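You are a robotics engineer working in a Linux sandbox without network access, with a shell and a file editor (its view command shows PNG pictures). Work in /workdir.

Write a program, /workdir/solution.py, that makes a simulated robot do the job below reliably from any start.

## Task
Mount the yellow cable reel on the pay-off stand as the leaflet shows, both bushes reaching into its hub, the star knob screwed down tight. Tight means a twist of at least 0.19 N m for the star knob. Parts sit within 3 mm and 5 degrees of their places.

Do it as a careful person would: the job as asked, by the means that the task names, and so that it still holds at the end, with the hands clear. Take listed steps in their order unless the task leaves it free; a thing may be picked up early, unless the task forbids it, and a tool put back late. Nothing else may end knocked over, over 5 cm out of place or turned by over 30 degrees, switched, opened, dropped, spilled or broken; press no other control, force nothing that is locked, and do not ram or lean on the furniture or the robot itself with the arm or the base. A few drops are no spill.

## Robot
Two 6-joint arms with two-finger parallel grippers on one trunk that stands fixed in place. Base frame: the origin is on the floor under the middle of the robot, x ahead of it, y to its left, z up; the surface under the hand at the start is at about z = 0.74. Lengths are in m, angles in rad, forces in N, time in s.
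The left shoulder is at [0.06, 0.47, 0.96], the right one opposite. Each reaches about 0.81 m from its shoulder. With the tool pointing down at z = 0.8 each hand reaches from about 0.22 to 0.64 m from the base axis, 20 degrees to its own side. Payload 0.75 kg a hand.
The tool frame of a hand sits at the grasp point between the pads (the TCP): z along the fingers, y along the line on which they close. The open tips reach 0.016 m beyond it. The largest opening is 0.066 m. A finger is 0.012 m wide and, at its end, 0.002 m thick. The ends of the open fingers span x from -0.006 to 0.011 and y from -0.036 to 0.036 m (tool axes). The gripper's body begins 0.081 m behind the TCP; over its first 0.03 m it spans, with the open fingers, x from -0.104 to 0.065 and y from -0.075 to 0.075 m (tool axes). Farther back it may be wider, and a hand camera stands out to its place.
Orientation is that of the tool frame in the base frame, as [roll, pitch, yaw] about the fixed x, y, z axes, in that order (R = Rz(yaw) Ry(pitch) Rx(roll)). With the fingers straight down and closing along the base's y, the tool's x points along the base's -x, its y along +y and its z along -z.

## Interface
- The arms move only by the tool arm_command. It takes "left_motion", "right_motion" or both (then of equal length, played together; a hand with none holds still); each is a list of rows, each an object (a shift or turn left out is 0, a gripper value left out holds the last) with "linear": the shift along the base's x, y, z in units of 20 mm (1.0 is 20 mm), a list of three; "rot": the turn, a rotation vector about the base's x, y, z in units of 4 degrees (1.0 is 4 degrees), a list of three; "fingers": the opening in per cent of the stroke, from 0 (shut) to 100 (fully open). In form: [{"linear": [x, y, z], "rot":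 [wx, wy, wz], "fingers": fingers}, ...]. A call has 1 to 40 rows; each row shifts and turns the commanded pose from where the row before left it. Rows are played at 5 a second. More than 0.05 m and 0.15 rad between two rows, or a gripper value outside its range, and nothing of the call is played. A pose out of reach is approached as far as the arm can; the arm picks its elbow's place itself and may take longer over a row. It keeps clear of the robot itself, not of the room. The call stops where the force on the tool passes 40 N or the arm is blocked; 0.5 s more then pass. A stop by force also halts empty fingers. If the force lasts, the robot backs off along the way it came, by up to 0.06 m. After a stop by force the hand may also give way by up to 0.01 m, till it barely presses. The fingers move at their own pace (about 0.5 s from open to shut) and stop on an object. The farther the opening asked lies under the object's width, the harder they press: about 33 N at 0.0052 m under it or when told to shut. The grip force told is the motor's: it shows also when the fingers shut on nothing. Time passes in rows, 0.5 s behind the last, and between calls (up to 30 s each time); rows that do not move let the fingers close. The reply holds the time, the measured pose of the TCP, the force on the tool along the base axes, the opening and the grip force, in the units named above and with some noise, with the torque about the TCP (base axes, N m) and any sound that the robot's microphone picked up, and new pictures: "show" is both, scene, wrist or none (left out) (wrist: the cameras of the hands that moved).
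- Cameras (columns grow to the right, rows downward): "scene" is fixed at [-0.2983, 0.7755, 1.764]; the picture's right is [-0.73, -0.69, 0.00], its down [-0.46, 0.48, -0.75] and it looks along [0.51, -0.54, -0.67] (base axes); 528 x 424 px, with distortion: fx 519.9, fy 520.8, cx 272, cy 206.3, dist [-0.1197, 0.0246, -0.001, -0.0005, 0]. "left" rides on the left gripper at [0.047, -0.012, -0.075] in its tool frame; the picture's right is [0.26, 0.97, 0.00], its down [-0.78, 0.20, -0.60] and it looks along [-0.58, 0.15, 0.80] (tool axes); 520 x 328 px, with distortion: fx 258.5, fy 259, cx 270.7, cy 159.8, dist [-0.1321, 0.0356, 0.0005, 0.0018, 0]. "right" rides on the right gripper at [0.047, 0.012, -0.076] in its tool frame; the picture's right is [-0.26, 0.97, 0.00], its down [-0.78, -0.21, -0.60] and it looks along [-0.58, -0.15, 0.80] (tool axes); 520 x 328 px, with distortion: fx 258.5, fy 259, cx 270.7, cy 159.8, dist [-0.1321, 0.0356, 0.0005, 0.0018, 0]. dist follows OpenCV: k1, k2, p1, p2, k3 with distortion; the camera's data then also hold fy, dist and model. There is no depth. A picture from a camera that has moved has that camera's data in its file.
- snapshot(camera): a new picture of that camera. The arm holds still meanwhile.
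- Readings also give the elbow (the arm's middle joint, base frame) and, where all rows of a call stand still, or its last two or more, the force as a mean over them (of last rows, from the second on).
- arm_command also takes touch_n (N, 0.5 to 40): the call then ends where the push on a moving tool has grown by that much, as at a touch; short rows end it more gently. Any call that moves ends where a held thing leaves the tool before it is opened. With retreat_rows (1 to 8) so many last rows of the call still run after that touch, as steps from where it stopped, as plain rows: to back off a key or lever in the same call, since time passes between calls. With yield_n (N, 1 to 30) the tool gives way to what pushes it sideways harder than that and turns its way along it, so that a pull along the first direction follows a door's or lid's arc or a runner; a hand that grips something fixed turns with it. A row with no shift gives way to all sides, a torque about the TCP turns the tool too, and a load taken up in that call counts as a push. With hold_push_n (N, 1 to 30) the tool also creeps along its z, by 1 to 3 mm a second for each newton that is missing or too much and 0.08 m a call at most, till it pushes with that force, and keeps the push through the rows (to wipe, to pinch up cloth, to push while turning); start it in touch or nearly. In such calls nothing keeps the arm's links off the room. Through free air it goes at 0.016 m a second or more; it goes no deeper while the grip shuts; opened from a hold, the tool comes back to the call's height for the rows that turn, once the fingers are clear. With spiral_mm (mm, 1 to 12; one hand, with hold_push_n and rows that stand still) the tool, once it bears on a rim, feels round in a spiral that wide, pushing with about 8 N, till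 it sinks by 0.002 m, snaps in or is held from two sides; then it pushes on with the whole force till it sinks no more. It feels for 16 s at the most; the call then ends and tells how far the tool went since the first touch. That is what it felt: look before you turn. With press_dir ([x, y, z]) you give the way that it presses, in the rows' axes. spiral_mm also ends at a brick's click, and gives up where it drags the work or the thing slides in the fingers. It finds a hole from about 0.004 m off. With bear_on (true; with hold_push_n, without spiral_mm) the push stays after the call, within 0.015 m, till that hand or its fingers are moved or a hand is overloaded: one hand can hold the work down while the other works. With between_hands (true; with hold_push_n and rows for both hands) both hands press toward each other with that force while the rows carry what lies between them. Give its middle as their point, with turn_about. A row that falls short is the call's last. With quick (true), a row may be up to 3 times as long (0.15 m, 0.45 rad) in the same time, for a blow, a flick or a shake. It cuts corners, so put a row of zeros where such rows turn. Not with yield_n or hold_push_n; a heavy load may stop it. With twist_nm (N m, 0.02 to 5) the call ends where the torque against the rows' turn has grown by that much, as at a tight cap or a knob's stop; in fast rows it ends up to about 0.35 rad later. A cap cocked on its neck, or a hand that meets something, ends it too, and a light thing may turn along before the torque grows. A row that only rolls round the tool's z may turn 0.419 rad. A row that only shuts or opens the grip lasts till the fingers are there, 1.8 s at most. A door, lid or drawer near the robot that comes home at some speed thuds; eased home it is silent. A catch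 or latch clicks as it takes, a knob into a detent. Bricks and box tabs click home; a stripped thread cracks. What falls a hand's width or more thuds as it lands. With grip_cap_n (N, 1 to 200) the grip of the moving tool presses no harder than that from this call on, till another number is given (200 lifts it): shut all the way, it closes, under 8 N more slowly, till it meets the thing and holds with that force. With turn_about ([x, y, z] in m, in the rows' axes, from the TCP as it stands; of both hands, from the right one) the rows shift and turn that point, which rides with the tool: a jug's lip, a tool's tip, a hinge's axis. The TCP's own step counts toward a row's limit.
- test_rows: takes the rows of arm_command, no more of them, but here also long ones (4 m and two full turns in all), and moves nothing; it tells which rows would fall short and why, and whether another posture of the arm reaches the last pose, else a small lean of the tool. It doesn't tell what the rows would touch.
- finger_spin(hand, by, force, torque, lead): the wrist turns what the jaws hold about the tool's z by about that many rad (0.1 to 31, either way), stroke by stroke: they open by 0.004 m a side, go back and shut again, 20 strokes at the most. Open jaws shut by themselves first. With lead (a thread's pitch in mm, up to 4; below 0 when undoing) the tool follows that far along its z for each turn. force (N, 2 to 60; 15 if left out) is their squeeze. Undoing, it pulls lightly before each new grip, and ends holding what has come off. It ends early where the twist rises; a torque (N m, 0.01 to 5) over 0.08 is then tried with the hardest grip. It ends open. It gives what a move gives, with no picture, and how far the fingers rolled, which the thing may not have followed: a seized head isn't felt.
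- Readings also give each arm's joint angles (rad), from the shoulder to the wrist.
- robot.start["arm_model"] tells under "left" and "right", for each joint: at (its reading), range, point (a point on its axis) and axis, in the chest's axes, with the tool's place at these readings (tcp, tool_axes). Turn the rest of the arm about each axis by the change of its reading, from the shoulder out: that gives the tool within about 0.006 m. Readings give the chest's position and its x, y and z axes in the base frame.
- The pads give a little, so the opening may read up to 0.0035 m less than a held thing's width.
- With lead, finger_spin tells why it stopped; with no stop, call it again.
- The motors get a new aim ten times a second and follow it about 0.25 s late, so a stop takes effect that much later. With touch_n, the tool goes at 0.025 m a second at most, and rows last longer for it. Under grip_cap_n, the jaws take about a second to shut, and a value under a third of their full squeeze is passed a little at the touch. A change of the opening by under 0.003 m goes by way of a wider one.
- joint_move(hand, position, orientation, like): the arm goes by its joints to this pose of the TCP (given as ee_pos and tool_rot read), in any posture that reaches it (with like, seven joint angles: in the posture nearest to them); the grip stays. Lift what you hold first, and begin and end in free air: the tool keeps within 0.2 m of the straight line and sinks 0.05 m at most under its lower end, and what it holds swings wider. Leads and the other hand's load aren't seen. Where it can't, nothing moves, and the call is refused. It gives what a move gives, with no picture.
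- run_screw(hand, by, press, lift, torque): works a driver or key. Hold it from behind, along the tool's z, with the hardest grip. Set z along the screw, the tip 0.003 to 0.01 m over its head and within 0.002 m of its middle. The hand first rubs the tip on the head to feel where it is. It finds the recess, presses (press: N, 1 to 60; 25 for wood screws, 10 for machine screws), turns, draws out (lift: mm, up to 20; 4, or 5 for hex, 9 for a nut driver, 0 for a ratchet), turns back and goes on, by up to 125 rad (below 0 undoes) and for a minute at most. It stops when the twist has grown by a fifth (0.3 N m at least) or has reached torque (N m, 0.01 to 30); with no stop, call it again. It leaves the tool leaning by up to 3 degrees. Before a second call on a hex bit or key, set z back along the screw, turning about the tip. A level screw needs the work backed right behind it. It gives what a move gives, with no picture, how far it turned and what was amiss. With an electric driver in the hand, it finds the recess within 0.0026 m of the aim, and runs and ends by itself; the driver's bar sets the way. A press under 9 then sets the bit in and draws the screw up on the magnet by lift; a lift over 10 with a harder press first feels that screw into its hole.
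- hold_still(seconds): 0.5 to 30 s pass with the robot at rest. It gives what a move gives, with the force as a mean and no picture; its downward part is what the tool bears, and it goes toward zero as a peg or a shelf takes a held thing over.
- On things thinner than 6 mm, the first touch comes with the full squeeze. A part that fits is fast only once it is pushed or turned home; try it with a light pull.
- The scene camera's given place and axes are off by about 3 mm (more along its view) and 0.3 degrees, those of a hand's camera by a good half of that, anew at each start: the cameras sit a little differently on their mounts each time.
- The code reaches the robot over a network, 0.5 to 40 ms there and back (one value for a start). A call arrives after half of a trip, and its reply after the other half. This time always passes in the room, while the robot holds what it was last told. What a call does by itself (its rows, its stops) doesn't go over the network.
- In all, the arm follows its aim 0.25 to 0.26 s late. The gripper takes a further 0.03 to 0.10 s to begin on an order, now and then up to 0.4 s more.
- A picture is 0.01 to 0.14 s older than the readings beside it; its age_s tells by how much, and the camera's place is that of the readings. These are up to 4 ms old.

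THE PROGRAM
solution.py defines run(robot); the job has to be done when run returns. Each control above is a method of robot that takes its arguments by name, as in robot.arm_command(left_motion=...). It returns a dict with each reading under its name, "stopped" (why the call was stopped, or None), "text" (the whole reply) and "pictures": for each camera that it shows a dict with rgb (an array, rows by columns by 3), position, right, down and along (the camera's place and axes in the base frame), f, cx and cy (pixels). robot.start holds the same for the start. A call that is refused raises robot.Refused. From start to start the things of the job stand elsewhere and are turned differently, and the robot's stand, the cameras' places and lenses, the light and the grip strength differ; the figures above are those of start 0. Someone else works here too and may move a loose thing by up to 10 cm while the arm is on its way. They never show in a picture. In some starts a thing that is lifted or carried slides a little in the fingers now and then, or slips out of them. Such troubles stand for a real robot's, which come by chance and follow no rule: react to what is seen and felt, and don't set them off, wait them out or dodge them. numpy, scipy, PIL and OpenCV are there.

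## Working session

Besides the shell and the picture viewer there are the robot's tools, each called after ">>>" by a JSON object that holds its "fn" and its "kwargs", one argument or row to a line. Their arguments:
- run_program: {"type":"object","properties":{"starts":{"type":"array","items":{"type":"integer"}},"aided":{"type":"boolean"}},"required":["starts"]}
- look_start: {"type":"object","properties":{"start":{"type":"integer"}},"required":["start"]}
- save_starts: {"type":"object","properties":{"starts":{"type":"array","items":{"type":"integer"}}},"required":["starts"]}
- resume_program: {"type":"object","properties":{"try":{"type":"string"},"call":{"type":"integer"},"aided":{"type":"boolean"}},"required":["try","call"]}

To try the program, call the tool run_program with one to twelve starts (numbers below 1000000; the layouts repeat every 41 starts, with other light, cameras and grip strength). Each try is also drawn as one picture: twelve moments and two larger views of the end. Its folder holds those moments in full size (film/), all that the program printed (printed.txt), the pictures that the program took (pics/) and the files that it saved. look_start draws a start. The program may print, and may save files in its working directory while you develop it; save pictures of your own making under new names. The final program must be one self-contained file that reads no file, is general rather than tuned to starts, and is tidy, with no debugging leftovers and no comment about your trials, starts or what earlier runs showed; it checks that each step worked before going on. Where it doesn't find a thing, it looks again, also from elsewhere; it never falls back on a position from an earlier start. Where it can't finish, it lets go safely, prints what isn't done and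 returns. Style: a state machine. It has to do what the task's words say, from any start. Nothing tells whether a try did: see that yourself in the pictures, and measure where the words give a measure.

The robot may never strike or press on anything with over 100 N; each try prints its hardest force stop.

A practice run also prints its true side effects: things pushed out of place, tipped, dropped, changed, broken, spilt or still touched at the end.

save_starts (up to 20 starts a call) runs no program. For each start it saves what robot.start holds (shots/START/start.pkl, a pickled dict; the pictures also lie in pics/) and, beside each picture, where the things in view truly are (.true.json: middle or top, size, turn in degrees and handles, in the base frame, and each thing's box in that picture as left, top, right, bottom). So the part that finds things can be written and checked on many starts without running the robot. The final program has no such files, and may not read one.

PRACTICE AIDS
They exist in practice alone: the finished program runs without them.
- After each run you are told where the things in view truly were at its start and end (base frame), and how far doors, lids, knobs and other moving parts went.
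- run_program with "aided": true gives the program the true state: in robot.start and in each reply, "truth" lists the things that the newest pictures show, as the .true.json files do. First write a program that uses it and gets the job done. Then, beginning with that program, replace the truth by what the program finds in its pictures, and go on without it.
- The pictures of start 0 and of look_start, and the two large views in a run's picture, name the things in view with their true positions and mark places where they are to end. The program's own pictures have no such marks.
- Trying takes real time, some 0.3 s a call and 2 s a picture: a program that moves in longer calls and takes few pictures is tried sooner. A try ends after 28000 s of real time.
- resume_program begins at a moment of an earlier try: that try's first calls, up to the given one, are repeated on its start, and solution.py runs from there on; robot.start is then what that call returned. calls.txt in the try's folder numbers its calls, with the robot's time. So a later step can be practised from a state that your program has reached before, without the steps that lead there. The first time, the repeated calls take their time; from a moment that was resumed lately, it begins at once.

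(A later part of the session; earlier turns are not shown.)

```bash
cd /workdir; cat src/70_job.py | head -330
```

```text
# ---------------------------------------------------------------- the job

# Where a hand looks for the stand: x, and y toward its own side.
STAND_SEARCH = [(0.44, 0.0), (0.40, 0.15), (0.55, -0.08), (0.32, -0.08), (0.55, 0.2)]
# Distance, turn and lean of the pictures of the stand that calibrate an arm.
STAND_VIEWS = [(0.30, -35, 0), (0.30, 35, 0), (0.30, 0, -20), (0.27, 0, 25), (0.24, 0, 0)]
# Rounds of pictures of the table: x, y toward the hand's own side, distance, turn and lean.
TABLE_VIEWS = [[(0.27, 0.12, 0.33, 0, -20), (0.55, 0.28, 0.33, 0, 0), (0.40, 0.32, 0.40, 0, -10)],
               [(0.33, 0.48, 0.33, 0, -15), (0.55, 0.50, 0.35, 0, 0), (0.60, 0.12, 0.35, 0, 0),
                (0.42, 0.0, 0.38, 0, -5), (0.25, 0.0, 0.33, 0, -15), (0.36, 0.22, 0.30, 40, -10)]]
# Turn and lean of close pictures of a part that lies anyhow; the first three with a free sight are taken.
CLOSE_VIEWS = [(-45, -10), (45, -10), (0, 25), (70, 15), (-70, 15), (0, -30), (100, -5), (-100, -5)]
HOVER = Stand.top + 6 * MM
REEL_RELEASE = 57 * MM
# The knob's underside when it has dropped over the stud's tip, and the limit below which it has.
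KNOB_STARTED, KNOB_SUNK = Stand.top - 4 * MM, Stand.top - 1.5 * MM
KNOB_PULL = 4
# The twist at which the knob is left, as the motors read it with their own friction.
TIGHT_TWIST = 0.6
MOST_TROUBLES, MOST_ATTEMPTS = 14, 36


class Job:
    """The state machine: each state is a method that returns the next state, or None at the end.

    at first        calibrate -> survey -> choose
    each part       choose -> approach -> pick -> carry -> thread -> check -> choose
    a new grip      pick -> put_down -> choose, or search if the part was tipped over
    the reel        thread -> seat_reel -> check
    the upper bush  check -> jiggle -> check, if it stays on the rim of the hub
    the star knob   carry -> start_knob <-> try_knob -> screw <-> tighten -> inspect
    a trouble       recover -> on with the held part, or check, or search -> choose; at last give_up
    """

    def __init__(self, robot):
        self.robot = robot
        self.arms = [Arm(robot, "left"), Arm(robot, "right")]
        self.room = Room(Calibration(self.arms), make_parts())
        self.reel, self.knob = self.room.parts[2], self.room.parts[5]
        self.arm, self.plan, self.held, self.strokes = self.arms[0], None, None, None
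        # Where the other hand sees the held part over the spindle, less where its own arm has it.
        self.offset = np.zeros(3)
        self.views, self.troubles, self.attempts, self.setbacks = [], 0, 0, 0

    def run(self, state):
        while state is not None:
            try:
                state = state()
            except (Trouble, self.robot.Refused) as trouble:
                print(f"Trouble: {trouble}.")
                self.troubles += 1
                spent = self.troubles > MOST_TROUBLES or self.attempts > MOST_ATTEMPTS
                state = self.give_up if spent else self.recover

    def count_attempt(self):
        self.attempts += 1
        if self.attempts > MOST_ATTEMPTS:
            raise Trouble("too many attempts")

    @property
    def next_part(self):
        return next(part for part in self.room.parts if not part.mounted)

    @property
    def part(self):
        return self.plan.part if self.plan else self.next_part

    @property
    def watcher(self):
        return self.arms[self.arm is self.arms[0]]

    # ------------------------------------------------------------ looking

    def park(self, arm):
        travel(self.room, arm, make_pose([0.30, arm.chain.shoulder[1], 1.0], tool_axes(0.0)), speed=0.24)

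    def look_at(self, arm, target, distance, turn, lean):
        """A picture of the target, or None if the hand cannot get there."""
        goal = viewpoint(arm, np.asarray(target), distance, turn * DEG, lean * DEG)
        if goal is None:
            return None
        travel(self.room, arm, goal, speed=0.24)
        return arm.look()

    def examine(self, place):
        """Look at a place from three sides; tells whether the part lies there, and notes how."""
        def in_sight(turn, lean):
            goal = viewpoint(arm, place, 0.26, turn * DEG, lean * DEG)
            if goal is None or self.room.clearance(arm, goal, FULL_OPENING) < 5 * MM:
                return False
            sight = np.linspace(place, apply(goal, arm.told_mount[:3, 3]), 40)[5:]
            return self.room.distance(sight, self.part).min() > 3 * MM

        arm = self.arm = min(self.arms, key=lambda arm: arm.radius(place))
        self.park(self.watcher)
        views = [self.look_at(arm, place, 0.26, *way) for way in [way for way in CLOSE_VIEWS if in_sight(*way)][:3]]
        return len(views) > 1 and self.room.make_out(views, self.part, place)

    def look_in_hand(self):
        """Find how the held part sits between the fingers; a spring does not stand out from the spindle."""
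        view, body = self.arm.look(), self.part.body
        self.check_hold()
        if body is SPRING and self.room.on_spindle(self.held_pose()):
            return
        spread = body.spread(4, 3, 3, 3)
        fit = align(view, body, self.arm.pose @ self.held, spread, (8, 5, 3, 2, 1.5, 1.5))
        if fit.support < 0.7:
            wide = align(view, body, self.arm.pose @ self.held, 2 * spread, (22, 14, 8, 5, 3, 2, 1.5))
            fit = max(fit, wide, key=lambda fit: fit.count)
        if fit.support > 0.5:
            self.held = inverse(self.arm.pose) @ fit.pose

    def holds(self):
        return self.held is not None and abs(self.arm.opening - self.part.width) < 5 * MM

    def carries(self):
        """Whether the part has come up from where it lay and is still held."""
        return self.holds() and self.part.pose is None

    def check_hold(self):
        if not self.holds():
            raise Trouble(f"the {self.part.name} is not in the fingers")

    def watch(self, poses=()):
        """A picture of the spindle from the free hand, placed by the stand as it shows there.

        Returns it with the test for what the working hand and the parts in these poses hide.
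        """
        def hidden(points, parts=()):
            to_tool = inverse(self.arm.pose)
            covered = behind_fingers(apply(to_tool, view.eye), apply(to_tool, points), self.arm.opening, 2 * MM)
            for body, pose in parts:
                covered |= body.crossings(apply(inverse(pose), view.eye), apply(inverse(pose), points), 3 * MM)[0]
            return covered

        stack = [(part.body, part.pose) for part in self.room.parts if part.mounted] + list(poses)
        for distance, turn in ((0.34, 0), (0.38, 15), (0.38, -15)):
            view = self.look_at(self.watcher, self.room.foot + 0.05 * UP, distance, turn, 22)
            fit = view and fit_stand(view, self.room.stand, bare=False, hidden=lambda points: hidden(points, stack))
            if fit:
                view.shift(self.room.stand @ inverse(fit.pose))
                return view, hidden
        raise Trouble("the stand does not show")

    def find_on_spindle(self, part):
        """The pose of a part that sits on the spindle, at its seat or higher up, or None."""
        seat = raised(self.room.stand, part.seat)
        view, hidden = self.watch([(part.body, seat)])
        if part.body is SPRING:
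            return seat if spring_seated(view, seat) else raised(self.room.stand, Stand.shoulder)
        play = 3 if part.body is REEL else 0.7
        best = None
        for height in np.arange(part.seat, Stand.top, 4 * MM):
            guess = raised(self.room.stand, height)
            if part.body.symmetry:
                guess = search(view, part.body, guess, 1 * MM, hidden)
            fit = align(view, part.body, guess, part.body.spread(3, play, play, 2.5), (4, 3, 2, 1.5, 1.5), hidden)
            if fit.position[2] < seat[2, 3] - 3 * MM:
                continue
            if fit.support > 0.5 and (best is None or fit.count > best.count):
                best = fit
            if fit.support > 0.7:
                break
        return best and best.pose

    # ------------------------------------------------------------ over the spindle

    def over_spindle(self, height, turn=0.0):
        """The tool's pose that holds the part on the spindle's axis with its underside at this height."""
        place = self.room.foot + UP * height - self.offset
        return holding(self.held, upright(place), self.arm.bearing(self.room.foot) + turn)

    def held_pose(self):
        return nudged(self.arm.pose @ self.held, np.r_[0, 0, 0, self.offset])

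    def held_height(self):
        return self.held_pose()[2, 3] - TABLE_Z

    def threaded(self):
        return self.room.on_spindle(self.held_pose()) and self.held_height() < KNOB_SUNK

    def centre(self, height, within):
        """Bring the held part onto the spindle's axis while the other hand watches from the side.

        Along the line on which they close, the fingers fix a small part's place better than a picture.
        """
        arm, body = self.arm, self.part.body
        spread = body.spread(2, 3, 3 if body is REEL else 0.1, 3)
        for _ in range(4):
            arm.settle(self.over_spindle(height), 0.6 * within, 2 * MM, self.held)
            self.check_hold()
            if body is SPRING:
                return
            view, hidden = self.watch([(body, self.held_pose())])
            fit = align(view, body, self.held_pose(), spread, (7, 5, 3, 2, 1.5, 1.5), hidden,
                        arm.bearing(self.room.foot))
            if fit.support < 0.45:
                return
            self.offset = fit.position - (arm.pose @ self.held)[:3, 3]
            if level_distance(fit.position, self.room.foot) < within:
                return

    def lower_to(self, height):
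        """Lower the held part along the spindle until it bears on something; tells whether it got down."""
        arm = self.arm
        for _ in range(3):
            arm.move(self.over_spindle(height), 0.025, rest=1, free=False, touch_n=25)
            self.check_hold()
            if self.held_height() < height + 7 * MM:
                return True
            if arm.stopped or arm.force[2] > BEARING_FORCE:
                break
            arm.aim = arm.joints + arm.lead()
        return False

    def feel_for_bore(self):
        self.arm.command([{}] * 5, hold_push_n=6, spiral_mm=4, press_dir=[0, 0, -1])
        self.check_hold()

    def lower_past(self, edge):
        """Lower the held part past an edge of the spindle at this height.

        Where it catches, it is lifted and aimed anew, a little toward the arm, because an arm
        that presses down gives way outward; the last try is by feel.
        """
        arm, above = self.arm, edge + 7 * MM
        for inward in (0.0, 1 * MM, 2 * MM):
            if inward:
                arm.move(self.over_spindle(above), 0.025, free=False)
                self.look_in_hand()
                self.centre(above, 1.5 * MM)
                self.offset = self.offset + inward * heading(arm.bearing(self.room.foot))
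                arm.settle(self.over_spindle(above), 0.6 * MM, 3 * MM, self.held, tries=3)
            if self.lower_to(edge - 13 * MM):
                return
        self.feel_for_bore()
        self.look_in_hand()
        if self.held_height() > edge - 5 * MM:
            raise Trouble(f"the {self.part.name} is caught on the spindle")

    def release_height(self):
        """The lowest height on the spindle at which the hand has room to let the part go."""
        for height in np.arange(self.part.seat + 2 * MM, Stand.top - 25 * MM, 2 * MM):
            tool = self.over_spindle(height)
            gap = self.room.clearance(self.arm, tool, self.part.opening, self.part)
            if gap > 3 * MM and self.arm.reaches(tool):
                break
        return height

    def let_go(self, opening):
        """Open the fingers and lift the hand clear."""
        arm, grasp = self.arm, self.arm.pose
        arm.grip(opening)
        self.held, arm.laden = None, False
        arm.rise(raised(grasp, max(TABLE_Z + CARRY + 25 * MM - grasp[2, 3], 0.03)), 0.1)

    # ------------------------------------------------------------ states

    def calibrate(self):
        """Find the stand, and each arm's errors from several pictures of it."""
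        calibration = self.room.calibration = Calibration(self.arms)
        self.views = []
        self.park(self.arms[1])
        for arm in self.arms:
            for x, y in STAND_SEARCH:
                view = self.look_at(arm, [x, y * np.sign(arm.chain.shoulder[1]), TABLE_Z + 0.02], 0.36, 0, 10)
                guess = view and Map([view]).stand()
                fit = guess is not None and fit_stand(view, guess, rough=True)
                if fit:
                    break
            else:
                raise Trouble(f"the {arm.side} hand does not find the stand")
            calibration.add(view, fit)
            self.views.append(view)
            for distance, turn, lean in STAND_VIEWS:
                view = self.look_at(arm, self.room.foot + 0.02 * UP, distance, turn, lean)
                fit = view and fit_stand(view, self.room.stand, rough=calibration.count(arm) < 2)
                if fit:
                    calibration.add(view, fit)
                    self.views.append(view)
            if calibration.count(arm) < 4:
                raise Trouble(f"the {arm.side} hand sees too little of the stand")
            self.views += self.look_round(arm, TABLE_VIEWS[0])
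        return self.survey

    def look_round(self, arm, places):
        """Pictures of the table on this arm's side; the arm ends parked."""
        side = np.sign(arm.chain.shoulder[1])
        views = [self.look_at(arm, [x, y * side, TABLE_Z], distance, turn * side, lean)
                 for x, y, distance, turn, lean in places]
        self.park(arm)
        return list(filter(None, views))

    def survey(self):
        """Find the leaflet and the parts, with more pictures if one is missing."""
        parts = self.room.parts
        if len(self.room.take_in(self.views, parts)) < len(parts):
            for arm in self.arms:
                self.views += self.look_round(arm, TABLE_VIEWS[1])
            self.room.take_in(self.views, parts)
        self.views = []
        return self.choose

    def search(self):
        """Look for a part that is not where it was: round the hand first, then all over the table."""
        part, near = self.part, [*self.arm.pose[:2, 3], TABLE_Z]
        part.pose = None
        self.park(self.watcher)
        views = list(filter(None, [self.look_at(self.arm, near, 0.38, turn, -5) for turn in (-35, 35)]))
        examined = []
        for places in ([], *TABLE_VIEWS):
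            for arm in (self.arm, self.watcher) if places else ():
                views += self.look_round(arm, places)
            if part in self.room.take_in(views, self.room.parts if places else [part]):
                if part.lifted:
                    self.examine(part.body.middle(part.pose))
                return self.choose
            for place in self.room.likely_places(views, part)[:2]:
                if all(np.linalg.norm(place - other) > 15 * MM for other in examined):
                    examined.append(place)
                    if self.examine(place):
                        return self.choose
        print(f"The {part.name} is nowhere to be seen.")
        return self.give_up

    def choose(self):
        """Plan the way of the next part."""
        self.plan = None
```

```bash
cd /workdir; cat src/70_job.py | tail -n +331; cat sv.py; cat tl.py v.py; cat build.sh
```

```text
        if self.part.pose is None:
            return self.search
        self.count_attempt()
        self.plan = make_plan(self.room, self.arms, self.part)
        self.arm, self.setbacks = self.plan.grip.arm, 0
        return self.approach

    def approach(self):
        """Look at the part from close by."""
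        part, grip = self.part, self.plan.grip
        self.park(self.watcher)
        travel(self.room, self.arm, part.backed_off(part.grasp_in(part.pose, grip.yaw, grip.lean)))
        fit = locate(self.arm.look(), part.body, part.pose, 22 * MM)
        if fit.support < 0.5:
            raise Trouble(f"the {part.name} is not where it was")
        shift, tilt = level_distance(fit.position, part.pose[:3, 3]), tilt_of(inverse(part.pose) @ fit.pose)
        part.pose = fit.pose
        return self.pick if shift < 6 * MM and tilt < 6 * DEG else self.choose

    def pick(self):
        """Grip the part and lift it a little."""
        part, arm, (_, _, lean, yaw) = self.part, self.arm, self.plan.grip
        if part.body is KNOB:
            yaw += knob_grip_turn(part.pose, yaw)
        grasp = part.grasp_in(part.pose, yaw, lean)
        ready = nudged(grasp, np.r_[0, 0, 0, 28 * MM * (UP if tilt_of(part.pose) < LEVEL else part.pose[:3, 2])])
        arm.move(ready, 0.08, fingers=part.opening)
        arm.settle(ready, 1 * MM, 3 * MM)
        arm.move(grasp, 0.04, rest=1)
        if arm.pose[2, 3] > grasp[2, 3] + 6 * MM:
            raise Trouble(f"the fingers do not get down to the {part.name}")
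        arm.settle(grasp, 1 * MM, 1 * MM, tries=2)
        arm.ease_off()
        arm.grip(0.0, grip_cap_n=200)
        self.held, self.offset = inverse(arm.pose) @ part.pose, np.zeros(3)
        self.check_hold()
        part.lifted, arm.laden = True, part.body is REEL
        if self.onward() in (self.carry, self.put_down):
            arm.move(raised(arm.pose, 30 * MM), 0.06)
        part.pose = None
        self.look_in_hand()
        return self.onward()

    def onward(self):
        """The state that goes on with the held part; a reel or knob on the spindle is not lifted off."""
        if self.part is self.reel and self.threaded():
            return self.seat_reel
        if self.part.body is KNOB and self.room.on_spindle(self.held_pose()) and self.held_height() < HOVER - 3 * MM:
            return self.try_knob
        return self.carry if self.plan.stop is None else self.put_down

    def put_down(self):
        """Set the part on the table for the next grip; one that is set on its rim is looked at again."""
        part, arm, stop = self.part, self.arm, self.plan.stop

        def above(height):
            return holding(self.held, raised(stop, height), self.plan.stop_yaw)

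        travel(self.room, arm, above(30 * MM), part, self.held)
        self.look_in_hand()
        arm.move(above(8 * MM), 0.04)
        arm.settle(above(8 * MM), 3 * MM, 2 * MM, self.held, tries=2)
        arm.move(above(0.0), 0.015, rest=1, free=False)
        self.check_hold()
        place = arm.pose @ self.held
        if tilt_of(stop) > LEVEL:
            self.let_go(FULL_OPENING)
            return self.search
        part.pose, part.lifted = upright([*place[:2, 3], TABLE_Z], yaw_of(place)), False
        self.let_go(part.opening)
        return self.choose

    def carry(self):
        """Bring the part over the spindle."""
        travel(self.room, self.arm, self.over_spindle(CARRY), self.part, self.held)
        self.look_in_hand()
        self.arm.move(self.over_spindle(HOVER + 3 * MM), 0.04)
        return self.start_knob if self.part is self.knob else self.thread

    def thread(self):
        """Lower the part down the spindle and let it go at or just over its seat."""
        if self.part.body is REEL:
            self.arm.settle(self.over_spindle(HOVER), 1.5 * MM, 3 * MM, self.held)
            self.lower_to(REEL_RELEASE + 8 * MM)
            return self.seat_reel
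        self.centre(HOVER, 1.2 * MM)
        self.lower_past(Stand.top)
        if self.held_height() > Stand.shoulder - 5 * MM:
            self.arm.settle(self.over_spindle(138 * MM), 0.8 * MM, 3 * MM, self.held, tries=3)
            self.lower_past(Stand.shoulder)
        self.lower_to(self.release_height())
        self.let_go(self.part.opening)
        return self.check

    def seat_reel(self):
        """Centre the reel just over the neck of the lower bush and let it down onto it."""
        self.centre(REEL_RELEASE, 0.8 * MM)
        self.let_go(self.reel.opening)
        return self.check

    def check(self):
        """See whether the part sits in its seat; one that is stuck higher up is taken again."""
        part = self.part
        part.lie(part.bodies[0], raised(self.room.stand, part.seat))
        self.park(self.arm)
        part.pose = self.find_on_spindle(part)
        if part.pose is None:
            print(f"The {part.name} is not on the spindle.")
            return self.search
        height = part.pose[2, 3] - TABLE_Z
        if part is self.knob:
            return self.screw if height < KNOB_SUNK else self.choose
        part.mounted = height < part.seat + 2.5 * MM and tilt_of(part.pose) < 4 * DEG
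        print(f"The {part.name} is {'mounted' if part.mounted else 'stuck above its seat'}.")
        if part.mounted:
            part.pose = raised(self.room.stand, part.seat)
        elif part.body is NECK_DOWN_BUSH and height < self.reel.seat + REEL.height + 2 * MM:
            return self.jiggle
        return self.choose

    def jiggle(self):
        """Move the reel to and fro by its flange, so that the upper bush drops into its hub."""
        self.count_attempt()
        arm, grasp = plan_flange_grasp(self.room, self.arms, self.reel)
        self.arm = arm
        self.park(self.watcher)
        travel(self.room, arm, raised(grasp, 0.09))
        arm.move(raised(grasp, 30 * MM), 0.06, fingers=FLANGE_OPENING)
        arm.settle(raised(grasp, 30 * MM), 1 * MM, 3 * MM)
        arm.move(grasp, 0.03, rest=1)
        arm.settle(grasp, 1.5 * MM, 1.5 * MM, tries=3)
        arm.grip(0.0)
        if abs(arm.opening - 36 * MM) > 5 * MM:
            raise Trouble("the reel's flange is not between the fingers")
        middle = arm.pose
        for angle in np.array([0, 180, 45, 225, 90, 270, 135, 315]) * DEG:
            arm.move(nudged(middle, np.r_[0, 0, 0, heading(angle) * 3 * MM]), 0.008, free=False)
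        arm.move(middle, 0.008, free=False)
        self.let_go(FLANGE_OPENING + 3 * MM)
        return self.check

    def start_knob(self):
        """Feel the knob onto the stud and give it the first part of a turn."""
        arm = self.arm
        self.centre(HOVER - 2 * MM, 0.9 * MM)
        self.feel_for_bore()
        self.park(self.watcher)
        path = [self.over_spindle(self.held_height(), -turn * DEG) for turn in range(5, 91, 5)]
        arm.follow(list(takewhile(lambda tool: arm.reaches(tool, 40 * DEG), path)), rest=1, free=False)
        return self.try_knob

    def try_knob(self):
        """Pull the knob lightly; it is let go only if its thread holds."""
        arm, before = self.arm, self.held_height()
        arm.command([{}] * 12, hold_push_n=KNOB_PULL, press_dir=[0, 0, 1])
        self.check_hold()
        if self.held_height() < before + 2 * MM:
            self.knob.pose = raised(self.room.stand, KNOB_STARTED)
            self.let_go(FULL_OPENING)
            return self.screw
        arm.move(raised(arm.pose, max(HOVER + 3 * MM - self.held_height(), 0)), 0.03, free=False)
        self.count_attempt()
        self.setbacks += 1
        if self.setbacks > 4:
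            raise Trouble("the star knob does not go onto its stud")
        arm.move(self.over_spindle(HOVER + 3 * MM), 0.04)
        self.look_in_hand()
        return self.start_knob

    def stroke(self, last, **options):
        """Turn the hand round the knob's axis from where it is to this turn."""
        first = self.hand_turn()
        turns = np.linspace(first, last, int(abs(last - first) / PATH_TURN) + 2)[1:]
        self.arm.follow([self.knob_grasp(turn) for turn in turns], **options)

    def knob_grasp(self, turn):
        return knob_grasp(self.knob, self.strokes, self.knob.pose[:3, 3], turn)

    def hand_turn(self):
        return wrapped(yaw_of(self.arm.pose) + np.pi - self.arm.bearing(self.knob.pose[:3, 3]))

    def look_at_knob(self):
        """With the open fingers round the knob, find its place and its lobes as this hand sees them."""
        fit = locate(self.arm.look(), KNOB, self.knob.pose, 5 * MM)
        if fit.support < 0.5:
            raise Trouble("the star knob does not show between the fingers")
        self.knob.pose = upright(fit.position, yaw_of(fit.pose))

    def screw(self):
        """Turn the knob down stroke by stroke, with a light grip, until its twist rises."""
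        self.count_attempt()
        self.strokes = plan_strokes(self.room, self.arms, self.knob)
        arm, _, half = self.strokes
        self.arm = arm
        self.park(self.watcher)
        travel(self.room, arm, raised(self.knob_grasp(0.0), 25 * MM))
        self.look_at_knob()
        arm.move(self.knob_grasp(0.0), 0.05)
        turned = 0.0
        while turned < 8 * 2 * np.pi:
            self.stroke(half)
            arm.settle(self.knob_grasp(half), 1.2 * MM, 2.5 * MM, tries=2)
            self.stroke(-half, fingers=0.0, free=False, twist_nm=0.2, grip_cap_n=15)
            gripped, ended, turn = abs(arm.opening - self.knob.width) < 6 * MM, arm.stopped, half - self.hand_turn()
            arm.grip(self.knob.opening)
            if not gripped:
                raise Trouble("the star knob is not between the fingers")
            turned += turn
            self.knob.pose[2, 3] = max(self.knob.pose[2, 3] - 1.5 * MM * turn / (2 * np.pi), TABLE_Z + self.knob.seat)
            if ended:
                return self.tighten
        raise Trouble("the star knob turns without getting tight")

    def tighten(self):
        """With the hardest grip, turn the knob on in small steps until it is tight."""
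        arm, half = self.arm, min(self.strokes.half, 60 * DEG)
        self.stroke(half - 15 * DEG)
        self.look_at_knob()
        first = half - 15 * DEG + knob_grip_turn(self.knob.pose, yaw_of(arm.pose) + np.pi)
        self.stroke(first)
        arm.settle(self.knob_grasp(first), 1 * MM, 2 * MM, tries=3)
        arm.grip(0.0, grip_cap_n=200)
        for turn in np.arange(first, -half, -2 * DEG)[1:]:
            arm.follow([self.knob_grasp(turn)], rest=1, free=False)
            if arm.torque[2] > TIGHT_TWIST or arm.stopped:
                break
        twist = arm.torque[2]
        self.let_go(FULL_OPENING)
        if twist > TIGHT_TWIST:
            print(f"The star knob is turned down with a twist of {twist:.2f} N m.")
            return self.inspect
        return self.screw

    def inspect(self):
        """See that the tight knob is right down, and clear the hands."""
        pose = self.find_on_spindle(self.knob)
        if pose is None or pose[2, 3] > TABLE_Z + self.knob.seat + 2.5 * MM:
            raise Trouble("the star knob is not down in its place")
        self.knob.mounted = True
        for arm in self.arms:
            self.park(arm)
        print("The reel is mounted and the star knob is tight.")
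        return None

    def recover(self):
        """After a trouble, go on with a part that is still carried, or else look for it."""
        if self.room.table_top is None:
            return self.calibrate
        self.arm.command([{}])
        if self.carries():
            self.setbacks += 1
            if self.plan.stop is not None:
                self.room.barred.append(self.plan.stop[:3, 3])
            if self.plan.stop is not None or self.setbacks > 2:
                self.plan_spare_place()
            return self.onward()
        at_spindle = self.room.on_spindle(self.part.pose) if self.part.pose is not None else (
            level_distance(self.arm.pose[:3, 3], self.room.foot) < 40 * MM)
        self.let_go(self.arm.opening + 10 * MM)
        return self.check if at_spindle else self.search

    def give_up(self):
        """Set down what is held, clear the hands and tell what is left to do."""
        steps = [self.set_aside] + [partial(self.park, arm) for arm in (self.arm, self.watcher)]
        for step in steps:
            try:
                step()
            except (Trouble, self.robot.Refused) as trouble:
                print(f"Trouble: {trouble}.")
        left = [part.name for part in self.room.parts if not part.mounted]
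        print("Not done: " + (", ".join(left) or "clearing the hands") + ".")
        return None

    def set_aside(self):
        """Leave a held part on the spindle if it is threaded, or else on the table."""
        if self.carries() and not self.threaded():
            self.plan_spare_place()
            self.put_down()
        elif self.held is not None:
            self.let_go(self.part.opening)

    def plan_spare_place(self):
        """Change the plan so that the held part is put down at a free place."""
        for place in free_places(self.room, self.part, [self.arm]):
            grip = best_grip(self.room, self.arm, self.part, place, self.plan.grip.lean, MARGINS[1], taking=False)
            if grip:
                self.plan = self.plan._replace(stop=place, stop_yaw=grip.yaw)
                return
        raise Trouble(f"there is no room to put the {self.part.name} down")


def run(robot):
    job = Job(robot)
    job.run(job.calibrate)
# survey regression: python sv.py  (023/024 data and every later run with a survey checkpoint)
from v import *
View.place=lambda s:None
def report(tag,R,found,T):
    out=[]
    for p in R.parts:
        n=p.name.split()[0] if 'bush' in p.name else p.name.split()[-1]
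        out.append(n[:2]+('--' if p not in found else '%.0f'%(1e3*level_distance(p.pose[:3,3],T[n])) if n in T else '?'))
    print(tag,*out,'leaf',R.leaflet is not None,flush=True)
for run in sys.argv[1:]:
  if run=='old':
    for s in range(1,19):
        D,V=final_views(s); cal=Calibration([]); cal.stand=D['stand']; R=Room(cal,make_parts())
        report(s,R,R.take_in(V,R.parts),truths(D))
  else:
    for d in sorted(glob.glob(f'runs/{run}*')):
        D=L(d[5:]); key=[k for k in D['check'] if k[1]=='survey'][0]; c=D['check'][key]
        class Rb: start=D['start']
        A={}
        for h,e in zip(('left','right'),c['arms']):
            a=A[h]=Arm(Rb,h); a.errors=e['errors']; a.mount_shift=e['mount_shift']
        V=[];T={}
        for l in D['log']:
            if l['call']<=key[0]:
                v=mkview(l); a=A[l['side']]; v.pose=a.camera_at(l['joints'],a.errors); v.tool=a.tool_at(l['joints'],a.errors); V.append(v); T.update(truths(l))
        cal=Calibration([]); cal.stand=c['stand']; R=Room(cal,make_parts()); report(d[5:],R,R.take_in(V,R.parts),T)
import pickle,glob,time,sys
exec(''.join(open(f).read() for f in sorted(glob.glob('/workdir/src/[1-6]*.py'))))
np.set_printoptions(linewidth=200,suppress=True)
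def mkview(l):
    v=View(dict(rgb=l['rgb'],f=l['focal'][0],fy=l['focal'][1],cx=l['centre'][0],cy=l['centre'][1],dist=l['dist']),l['pose'],l['tool'],l['opening']); return v
def crop(v,c,half,size=400,pts=(),gamma=1.0,label=''):
    u=v.project(np.array(c,float)); s=size/(2*half)
    M=np.array([[-s,0,size/2+s*u[0]],[0,-s,size/2+s*u[1]]])
    im=cv2.warpAffine((255*(v.rgb[:,:,::-1]/255)**gamma).astype(np.uint8),M,(size,size),flags=cv2.INTER_CUBIC)
    for P,col in pts:
        for q in v.project(P)@M[:,:2].T+M[:,2]: cv2.circle(im,(int(q[0]*16),int(q[1]*16)),14,col,-1,cv2.LINE_AA,4)
    cv2.putText(im,label,(3,14),0,0.45,(0,0,255),1)
    return im
def sheet(ims,cols,name='/workdir/view/a.png'):
    ims=list(ims)
    while len(ims)%cols: ims.append(np.zeros_like(ims[0]))
    cv2.imwrite(name,np.vstack([np.hstack(ims[i:i+cols]) for i in range(0,len(ims),cols)]))
import os
def load(s):
    f=sorted(glob.glob(f'/workdir/runs/02[34]_start{s}/log.pkl'))[-1]
    D=pickle.load(open(f,'rb')); D['views']=[mkview(l) for l in D['log']]; return D
def bgr(v): return v.rgb[:,:,::-1].astype(np.uint8)
BODY=dict(disc=DISC,lower=NECK_UP_BUSH,upper=NECK_DOWN_BUSH,reel=REEL,spring=SPRING,knob=KNOB)
def truths(D):
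    T={}
    for t in D['truth']:
        n=t['name'].split()[-1]
        if n=='bush': n='lower' if t['tilt']<90 else 'upper'
        T[n]=np.array(t['centre'])
    return T
def see(v,n,g,reach=.02):
    b=BODY[n]; p=search(v,b,g,reach); p=search(v,b,p,.003)
    return align(v,b,p,[.3*DEG]*2+[.1 if b.symmetry else 1e-4]+[.003,.003,.0015],(2,1.5,1.5))
for b,m,f in ((DISC,'cork',(11,26)),(NECK_UP_BUSH,'white',(11,23)),(NECK_DOWN_BUSH,'white',(11,23)),(REEL,'black',(0,78)),(SPRING,'steel',(0,12)),(KNOB,'red',(7,20))):
    if not hasattr(b,'material'): b.material,b.face=m,np.array(f)*MM
def final_views(s):
    D=load(s)
    class Rb: start=pickle.load(open(f'/workdir/shots/{s}/start.pkl','rb'))
    A={}
    for h,e,m in zip(('left','right'),D['errors'],D['mount']):
        a=A[h]=Arm(Rb,h); a.errors=e; a.mount_shift=m
    V=[]
    for v,l in zip(D['views'],D['log']):
        if 'joints' in l:
            a=A[l['side']]; v.pose=a.camera_at(l['joints'],a.errors); v.tool=a.tool_at(l['joints'],a.errors); v.tag=l['tag']; V.append(v)
    D['arms']=A
    return D,V
from tl import *
def L(run):
    D=pickle.load(open(f'/workdir/runs/{run}/log.pkl','rb'))
    for l in D['log']: l['rgb']=cv2.imdecode(l['png'],1)
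    return D
def at(D,c): return [l for l in D['log'] if l['call']==c][0]
def outl(v,b,pose):
    p,_,_=b.outline(apply(inverse(pose),v.eye)); return apply(pose,p)
def fitview(l,k=-1):
    v=mkview(l)
    if l['fits']: v.pose=l['fits'][k]['cam']; v.tool=l['fits'][k]['tool']
    return v
cat src/[1-7]*.py dev.py exp.py > solution.py
```

```bash
cd /workdir; cat src/20_view.py src/30_shapes.py
```

```text
# ---------------------------------------------------------------- pictures

def camera_pose(picture):
    axes = np.array([picture["right"], picture["down"], picture["along"]], float).T
    return make_pose(picture["position"], axes)


class View:
    """A picture with the pose of its camera and, on a hand, of the fingers in it."""

    def __init__(self, picture, pose, tool=None, opening=0.0):
        self.rgb = np.asarray(picture["rgb"], np.float32)
        self.focal = np.array([picture["f"], picture.get("fy", picture["f"])])
        self.centre = np.array([picture["cx"], picture["cy"]])
        self.dist = np.array(picture.get("dist", np.zeros(5)), float)
        self.size = np.array(self.rgb.shape[1::-1])
        self.pose, self.tool, self.opening = pose, tool, opening
        self.slope_maps = {}

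    @property
    def eye(self):
        return self.pose[:3, 3]

    def project(self, points):
        """Pixels of base-frame points; those behind or far beside the lens land outside."""
        local = (points - self.eye) @ self.pose[:3, :3]
        depth = np.maximum(local[..., 2], 1e-4)
        x, y = np.clip(local[..., 0] / depth, -2, 2), np.clip(local[..., 1] / depth, -2, 2)
        k1, k2, p1, p2, k3 = self.dist
        r = x * x + y * y
        gain = 1 + r * (k1 + r * (k2 + r * k3))
        bent = np.stack([x * gain + 2 * p1 * x * y + p2 * (r + 2 * x * x),
                         y * gain + 2 * p2 * x * y + p1 * (r + 2 * y * y)], -1)
        return bent * self.focal + self.centre

    def shows(self, points, margin=2 * MM):
        """Which points lie inside the picture and are not behind the hand's own fingers."""
        pixels = self.project(points)
        seen = np.all((pixels > 3) & (pixels < self.size - 4), -1)
        if self.tool is not None:
            to_tool = inverse(self.tool)
            seen &= ~behind_fingers(apply(to_tool, self.eye), apply(to_tool, points),
                                    self.opening, margin)
        return seen

    def clear_pixels(self):
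        """1 at the pixels that show the room, 0 at those on or near the hand's own fingers."""
        width, height = self.size
        grid = np.stack(np.meshgrid(np.arange(1.5, width, 4), np.arange(1.5, height, 4)), -1)
        rays = cv2.undistortPoints(((grid - self.centre) / self.focal).reshape(-1, 1, 2), np.eye(3), self.dist)
        points = apply(self.pose, 0.3 * np.dstack([rays, np.ones((len(rays), 1))]))
        clear = self.shows(points, 3 * MM).reshape(grid.shape[:2])
        return cv2.resize(clear.astype(np.float32), (width, height))

    def colours(self, pixels):
        """Interpolated colours at a 2-D array of pixels."""
        return cv2.remap(self.rgb, pixels.astype(np.float32), None, cv2.INTER_LINEAR,
                         borderMode=cv2.BORDER_REPLICATE)

    def normals(self, points, tangents):
        """Pixels of outline points, and unit vectors along and across the outline there."""
        pixels = self.project(points)
        along = self.project(points + tangents * 0.1 * MM) - pixels
        along /= np.maximum(np.linalg.norm(along, axis=-1, keepdims=True), 1e-9)
        return pixels, along, along[..., ::-1] * [-1, 1]

    def strengths(self, pixels, across, signal, blur):
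        """How sharply the colour changes across an outline, at a 2-D array of pixels."""
        if blur not in self.slope_maps:
            smooth = cv2.GaussianBlur(self.rgb, (0, 0), blur)
            level = (smooth.mean(2, keepdims=True) + 30) / blur
            self.slope_maps[blur] = [np.gradient(smooth, axis=axis) / level for axis in (1, 0)]
        pixels = pixels.astype(np.float32)
        slope = sum(cv2.remap(slopes, pixels, None, cv2.INTER_LINEAR) * across[:, [k]].astype(np.float32)
                    for k, slopes in enumerate(self.slope_maps[blur]))
        return np.where(signal.any(1), -np.einsum("npc,pc->np", slope, signal),
                        np.sqrt(np.einsum("npc,npc->np", slope, slope) / 3))

    def edges(self, points, tangents, span, signal):
        """Search across the outline, span pixels each way: edge pixels, normals, strengths.

        signal holds for each point the weights of the colour mix that falls toward the
        outside of the outline; with all three zero any change of colour counts.
        """
        pixels, along, across = self.normals(points, tangents)
        offsets = np.arange(-span - 2, span + 2.01, 0.5)
        line = pixels[:, None] + offsets[:, None] * across[:, None]
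        profile = sum(self.colours(line + k * along[:, None]) for k in (-1, 0, 1)) / 3
        slope = gaussian_filter1d(profile, 1.4, axis=1, order=1) * 2
        strength = np.where(signal.any(1)[:, None], -(slope * signal[:, None]).sum(2),
                            np.linalg.norm(slope, axis=2) / np.sqrt(3))
        peaks = (strength >= np.roll(strength, 1, 1)) & (strength > np.roll(strength, -1, 1))
        merit = np.maximum(strength, 0) ** 0.7 * peaks * (1 - 0.6 * (offsets / (span + 1)) ** 2)
        best = merit[:, 3:-3].argmax(1) + 3
        row = np.arange(len(best))
        a, b, c = (strength[row, best + k] for k in (-1, 0, 1))
        found = offsets[best] + 0.5 * np.clip((a - c) / (2 * (a - 2 * b + c) - 1e-9), -1, 1)
        contrast = b * peaks[row, best] / (profile[row, best].mean(1) + 30)
        return pixels + found[:, None] * across, across, contrast


# A finger as a convex wedge: rows (normal, offset) in the tool frame, y from its inner face.
FINGER_WEDGE = np.array([[0, -1, 0, 0.0], [0, 0, 1, 16 * MM], [-0.965, 0, 0.262, 5.3 * MM],
                         [0.950, 0, 0.313, 13.5 * MM], [0, 0.925, 0.38, 8.7 * MM]])


def behind_fingers(eye, points, opening, margin):
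    """Whether the lines of sight from eye to the points (tool frame) pass through a finger."""
    hidden = np.zeros(points.shape[:-1], bool)
    for side in (1, -1):
        start = eye * [1, side, 1] - [0, opening / 2, 0]
        sight = (points - eye) * [1, side, 1]
        room = FINGER_WEDGE[:, 3] + margin - FINGER_WEDGE[:, :3] @ start
        rate = sight @ FINGER_WEDGE[:, :3].T
        limit = room / np.where(np.abs(rate) < 1e-9, 1e-9, rate)
        enter = np.where(rate < 0, limit, 0).max(-1)
        leave = np.where(rate >= 0, limit, 1).min(-1)
        hidden |= np.maximum(enter, 0) < np.minimum(leave, 1)
    return hidden


class Fit:
    """Where an outline lies in a picture, how sure that is, and how much of it has edges."""

    def __init__(self, pose, information=np.zeros((6, 6)), support=0.0, count=0):
        self.pose, self.information, self.support, self.count = pose, information, support, count

    @property
    def position(self):
        return self.pose[:3, 3]


def align(view, shape, guess, spread, spans, hidden=None, bearing=0.0):
    """Pull a shape's outline onto the picture's edges, searching spans pixels wide in turn.

    spread is how far the six parts of the pose may be expected to lie from the guess, with x
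    toward the bearing; hidden(points) tells outline points that other things cover.
    """
    turn = np.kron(np.eye(2), rotation(UP * bearing))
    prior = turn @ np.diag(1 / np.asarray(spread, float) ** 2) @ turn.T
    pose = guess
    tolerance = max(1.0, shape.roughness * view.focal[0] / np.linalg.norm(guess[:3, 3] - view.eye))
    for span in np.maximum(spans, 1.5 * tolerance):
        local, tangents, signal = shape.outline(apply(inverse(pose), view.eye))
        seen = view.shows(apply(pose, local), shape.margin)
        if hidden is not None:
            seen &= ~hidden(apply(pose, local))
        if seen.sum() < 8:
            return Fit(guess)
        local = local[seen]
        found, across, contrast = view.edges(apply(pose, local), tangents[seen] @ pose[:3, :3].T,
                                             span, signal[seen])
        trust = np.clip(contrast / shape.contrast - 0.5, 0, 1)

        def misses(place):
            return ((view.project(apply(place, local)) - found) * across).sum(1)

        miss = misses(pose)
        slopes = np.array([misses(nudged(pose, e * 1e-6)) - miss for e in np.eye(6)]).T / 1e-6
        step, offset = np.zeros(6), step_between(guess, pose)
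        for scale in np.array([1.0, 0.6, 0.4, 0.3, 0.3]) * span:
            weight = trust / (1 + ((miss + slopes @ step) / scale) ** 2) ** 2 / max(span / 3, 0.7) ** 2
            information = slopes.T @ (slopes * weight[:, None])
            step = -np.linalg.solve(information + prior, slopes.T @ (weight * miss) + prior @ offset)
        pose = nudged(pose, step)
    hits = trust * (np.abs(misses(pose)) < tolerance)
    return Fit(pose, information, hits.mean(), hits.sum())


def edge_scores(view, shape, pose, shifts, step, hidden=None):
    """How well the shape's outline meets edges for each of these shifts, which lie step apart."""
    pixel = np.linalg.norm(pose[:3, 3] - view.eye) / view.focal[0]
    local, tangents, signal = shape.outline(apply(inverse(pose), view.eye))
    points = apply(pose, local)
    seen = view.shows(points) if hidden is None else view.shows(points) & ~hidden(points)
    if seen.sum() < 8:
        return np.zeros(len(shifts))
    across = view.normals(points[seen], tangents[seen] @ pose[:3, :3].T)[2]
    pixels = view.project(points[seen] + shifts[:, None])
    strength = np.maximum(view.strengths(pixels, across, signal[seen], round(max(0.8, 0.6 * step / pixel), 1)), 0)
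    return (strength / (strength + shape.contrast)).mean(1)


def search(view, shape, guess, reach, hidden=None):
    """The pose, shifted sideways by up to reach, whose outline meets most edges."""
    step = max(np.linalg.norm(guess[:3, 3] - view.eye) / view.focal[0], reach / 14)
    offsets = np.arange(-reach, reach + step / 2, step)
    shifts = np.stack(np.meshgrid(offsets, offsets, [0.0]), -1).reshape(-1, 3)
    best = (0.0, guess)
    for yaw in np.arange(0, shape.symmetry + 1e-9, 10 * DEG)[:6]:
        pose = guess @ upright([0, 0, 0], yaw)
        score = edge_scores(view, shape, pose, shifts, step, hidden)
        if score.max() > best[0]:
            best = (score.max(), nudged(pose, np.r_[0, 0, 0, shifts[score.argmax()]]))
    return best[1]

# ---------------------------------------------------------------- shapes

def ring(radius, height, count):
    """Points and tangents of a level circle, counter-clockwise from above."""
    angle = np.arange(count) * 2 * np.pi / count
    return heading(angle) * radius + UP * height, heading(angle + np.pi / 2)


def segment(start, end, count):
    start, end = np.array(start, float), np.array(end, float)
    share = (np.arange(count)[:, None] + 1) / (count + 1)
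    return start + share * (end - start), np.tile((end - start) / np.linalg.norm(end - start), (count, 1))


def joined(pieces):
    """One outline from pieces (points, tangents, signal)."""
    return (np.vstack([p[0] for p in pieces]), np.vstack([p[1] for p in pieces]),
            np.vstack([np.tile(p[2], (len(p[0]), 1)) for p in pieces]))


def outside(*excesses):
    """Distance from a convex solid, given how far a point lies beyond its square sets of faces."""
    excess = np.array(excesses)
    return np.linalg.norm(np.maximum(excess, 0), axis=0) + np.minimum(excess.max(0), 0)


ANY = np.zeros(3)
BRIGHT = np.ones(3) / 3
GREEN = np.array([-1.0, 1.0, 0.0])
RED = np.array([1.0, -1.0, 0.0])
COLD = np.array([-1.0, 0.0, 1.0])


class Stand:
    """The pay-off stand; its origin lies on the table under the spindle."""
    half, plate, collar, shoulder, top = 99.4 * MM, 10 * MM, 20 * MM, 130 * MM, 151 * MM
    margin, contrast, roughness = 2 * MM, 0.03, 0.0

    def __init__(self, bare, signal):
        self.bare, self.signal = bare, signal

    def outline(self, eye):
        pieces = []
        for k in range(4):
            out, side = heading(k * np.pi / 2), heading((k + 1) * np.pi / 2)
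            middle = out * self.half + UP * (0 if eye @ out > self.half + 3 * MM else self.plate)
            pieces.append((*segment(middle - side * 0.096, middle + side * 0.096, 36), self.signal))
        if self.bare:
            pieces.append((*ring(29.8 * MM, self.collar, 40), ANY))
        return joined(pieces)


class Leaflet:
    """The leaflet on its easel; its origin is the middle of its front edge, x points behind it."""
    half, depth, height, lean = 210 * MM, 193 * MM, 265 * MM, 30 * DEG

    @classmethod
    def distance(cls, points):
        x, y, z = np.moveaxis(points, -1, 0)
        front = np.maximum(z * np.sin(cls.lean) - x * np.cos(cls.lean), z - cls.height)
        return outside(np.maximum(front, x - cls.depth), np.abs(y) - cls.half)


class Fingers:
    """The outer contour of both fingertips, in the tool frame."""
    margin, contrast, roughness = 0.0, 0.08, 0.0
    lines = np.array([[(-21.0, 5.25, -40), (-1.06, -0.17, 15.95)],
                      [(-1.06, -0.17, 15.95), (8.44, -0.17, 15.95)],
                      [(8.44, 2.78, 15.95), (15.92, 17.39, -20)]]) * MM

    def __init__(self, opening):
        self.opening = opening

    def outline(self, eye):
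        pieces = []
        for side in (1, -1):
            for line, count in zip((self.lines + [0, self.opening / 2, 0]) * [1, side, 1], (14, 5, 14)):
                pieces.append((*segment(*line[::-side], count), -BRIGHT))
        return joined(pieces)


class Body:
    """A round part, made of tubes (inner radius, outer radius, bottom, top), all in mm.

    edges (radius, height, signal) are circles that show wherever they are in sight; rims are
    circles that show only against the background; face is the pair of radii between which its
    material shows from above. The origin is the middle of the underside.
    """
    margin, contrast, roughness = 1.5 * MM, 0.025, 0.0
    symmetry = 0.0

    def __init__(self, material, face, tubes, edges, rims):
        self.material, self.face, self.tubes = material, np.array(face) * MM, np.array(tubes) * MM
        self.radius, self.height = self.tubes[:, 1].max(), self.tubes[:, 3].max()
        pieces = [(*self.circle(r * MM, z * MM), signal) for r, z, signal in [*edges, *rims]]
        self.curves = joined(pieces)
        self.is_rim = np.arange(len(self.curves[0])) >= sum(len(p[0]) for p in pieces[:len(edges)])

    def circle(self, radius, height):
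        return ring(radius, height, int(24 + radius / MM))

    def spread(self, tilt, *shifts):
        """The spread of a pose, from that of its tilt in degrees and of its shifts in mm."""
        return np.r_[tilt * DEG, tilt * DEG, 0.1 if self.symmetry else tilt * DEG, np.array(shifts) * MM]

    def middle(self, pose):
        return apply(pose, UP * self.height / 2)

    def lowest(self, pose):
        """The height of the body's lowest point above the table."""
        corners = self.tubes[:, 2:] * pose[2, 2] - self.tubes[:, [1]] * np.sin(tilt_of(pose))
        return pose[2, 3] + corners.min() - TABLE_Z

    def distance_from_axis(self, points):
        return np.linalg.norm(points[..., :2], axis=-1)

    def contains(self, points, grow=0.0):
        r, z = self.distance_from_axis(points), points[..., 2]
        inside = np.zeros(r.shape, bool)
        for inner, outer, bottom, top in self.tubes:
            inside |= (r > inner - grow) & (r < outer + grow) & (z > bottom - grow) & (z < top + grow)
        return inside

    def crossings(self, eye, points, grow):
        """Whether each line of sight meets the body before, and beyond, its point."""
        sight = eye - points
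        length = np.linalg.norm(sight, axis=-1, keepdims=True)
        sight = sight / length
        nearest = ((UP * self.height / 2 - points) * sight).sum(-1, keepdims=True)
        way = nearest + np.linspace(-1, 1, 60) * (np.hypot(self.radius, self.height / 2) + abs(grow))
        inside = self.contains(points[..., None, :] + way[..., None] * sight[..., None, :], grow)
        return (inside & (way > 0) & (way < length)).any(-1), (inside & (way <= 0)).any(-1)

    def outline(self, eye):
        points, tangents, signal = self.curves
        before, beyond = self.crossings(eye, points, -0.3 * MM)
        seen = ~before & ~(beyond & self.is_rim)
        return points[seen], (tangents * np.sign(eye[2] - points[:, 2:]))[seen], signal[seen]


class StarBody(Body):
    """A body whose widest tube has six lobes, one of them along x."""
    symmetry = np.pi / 3
    core, lobe = 17 * MM, 1.64 * MM

    def dent(self, points):
        angle = np.arctan2(points[..., 1], points[..., 0])
        return self.lobe * (1 - np.cos(6 * angle)) * (np.linalg.norm(points[..., :2], axis=-1) > self.core)

    def circle(self, radius, height):
        points = ring(radius, height, 72 if radius > self.core else 30)[0]
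        points[:, :2] *= 1 - self.dent(points)[:, None] / radius
        tangents = np.roll(points, -1, 0) - np.roll(points, 1, 0)
        return points, tangents / np.linalg.norm(tangents, axis=1)[:, None]

    def distance_from_axis(self, points):
        return super().distance_from_axis(points) + self.dent(points)


class CoilBody(Body):
    """A spring: bare steel shows by its cold colour, along its sides too."""
    contrast, roughness = 0.008, 1.2 * MM

    def outline(self, eye):
        side = heading(np.arctan2(eye[1], eye[0]) + np.pi / 2) * self.radius
        low, high = UP * 2 * MM, UP * (self.height - 2 * MM)
        flanks = [(*segment(side + low, side + high, 5), COLD), (*segment(high - side, low - side, 5), COLD)]
        pieces = [super().outline(eye)] + [joined(flanks)] * int(np.linalg.norm(eye[:2]) > 0.4 * eye[2])
        return tuple(np.vstack(column) for column in zip(*pieces))


DISC = Body("cork", (11, 26), [(8.7, 28, 0, 9)], [(28, 9, ANY), (8.7, 9, ANY)], [(28, 0, ANY)])
NECK_UP_BUSH = Body("white", (11, 23), [(8.5, 26, 0, 9.8), (8.5, 14.1, 0, 21.5), (8.5, 13.1, 0, 24)],
                    [(26, 9.8, ANY), (8.5, 24, ANY), (13.1, 24, ANY), (14.1, 9.8, ANY)], [(26, 0, ANY)])
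NECK_DOWN_BUSH = Body("white", (11, 23), [(8.5, 26, 14.4, 24), (8.5, 14.1, 0, 24)],
                      [(26, 24, ANY), (8.5, 24, ANY)], [(26, 14.4, ANY)])
REEL = Body("black", (0, 78),
            [(46, 82, 62, 66), (46, 70, 0, 66), (46, 82, 0, 4), (15.1, 46, 31.7, 34.3), (15.1, 18.8, 0, 66)],
            [(82, 62, ANY), (46, 66, ANY), (18.8, 66, ANY), (15.1, 66, ANY)], [(82, 66, ANY), (82, 0, ANY)])
SPRING = CoilBody("steel", (0, 12), [(10.3, 13.6, 3, 19), (10.3, 10.4, 0, 22)],
                  [(13.6, 19, COLD)], [(13.6, 3, COLD)])
KNOB = StarBody("red", (7, 20), [(5.35, 24.4, 10.2, 22.6), (5.35, 15, 0, 24)],
                [(5.35, 24, -BRIGHT)], [(24.4, 22.6, RED), (24.4, 10.2, RED)])
HUB_UP_KNOB = StarBody("red", (7, 20), [(5.35, 24.4, 1.4, 13.8), (5.35, 15, 0, 24)],
                       [(5.35, 24, -BRIGHT), (15, 24, ANY)], [(24.4, 13.8, RED), (24.4, 1.4, RED)])
```

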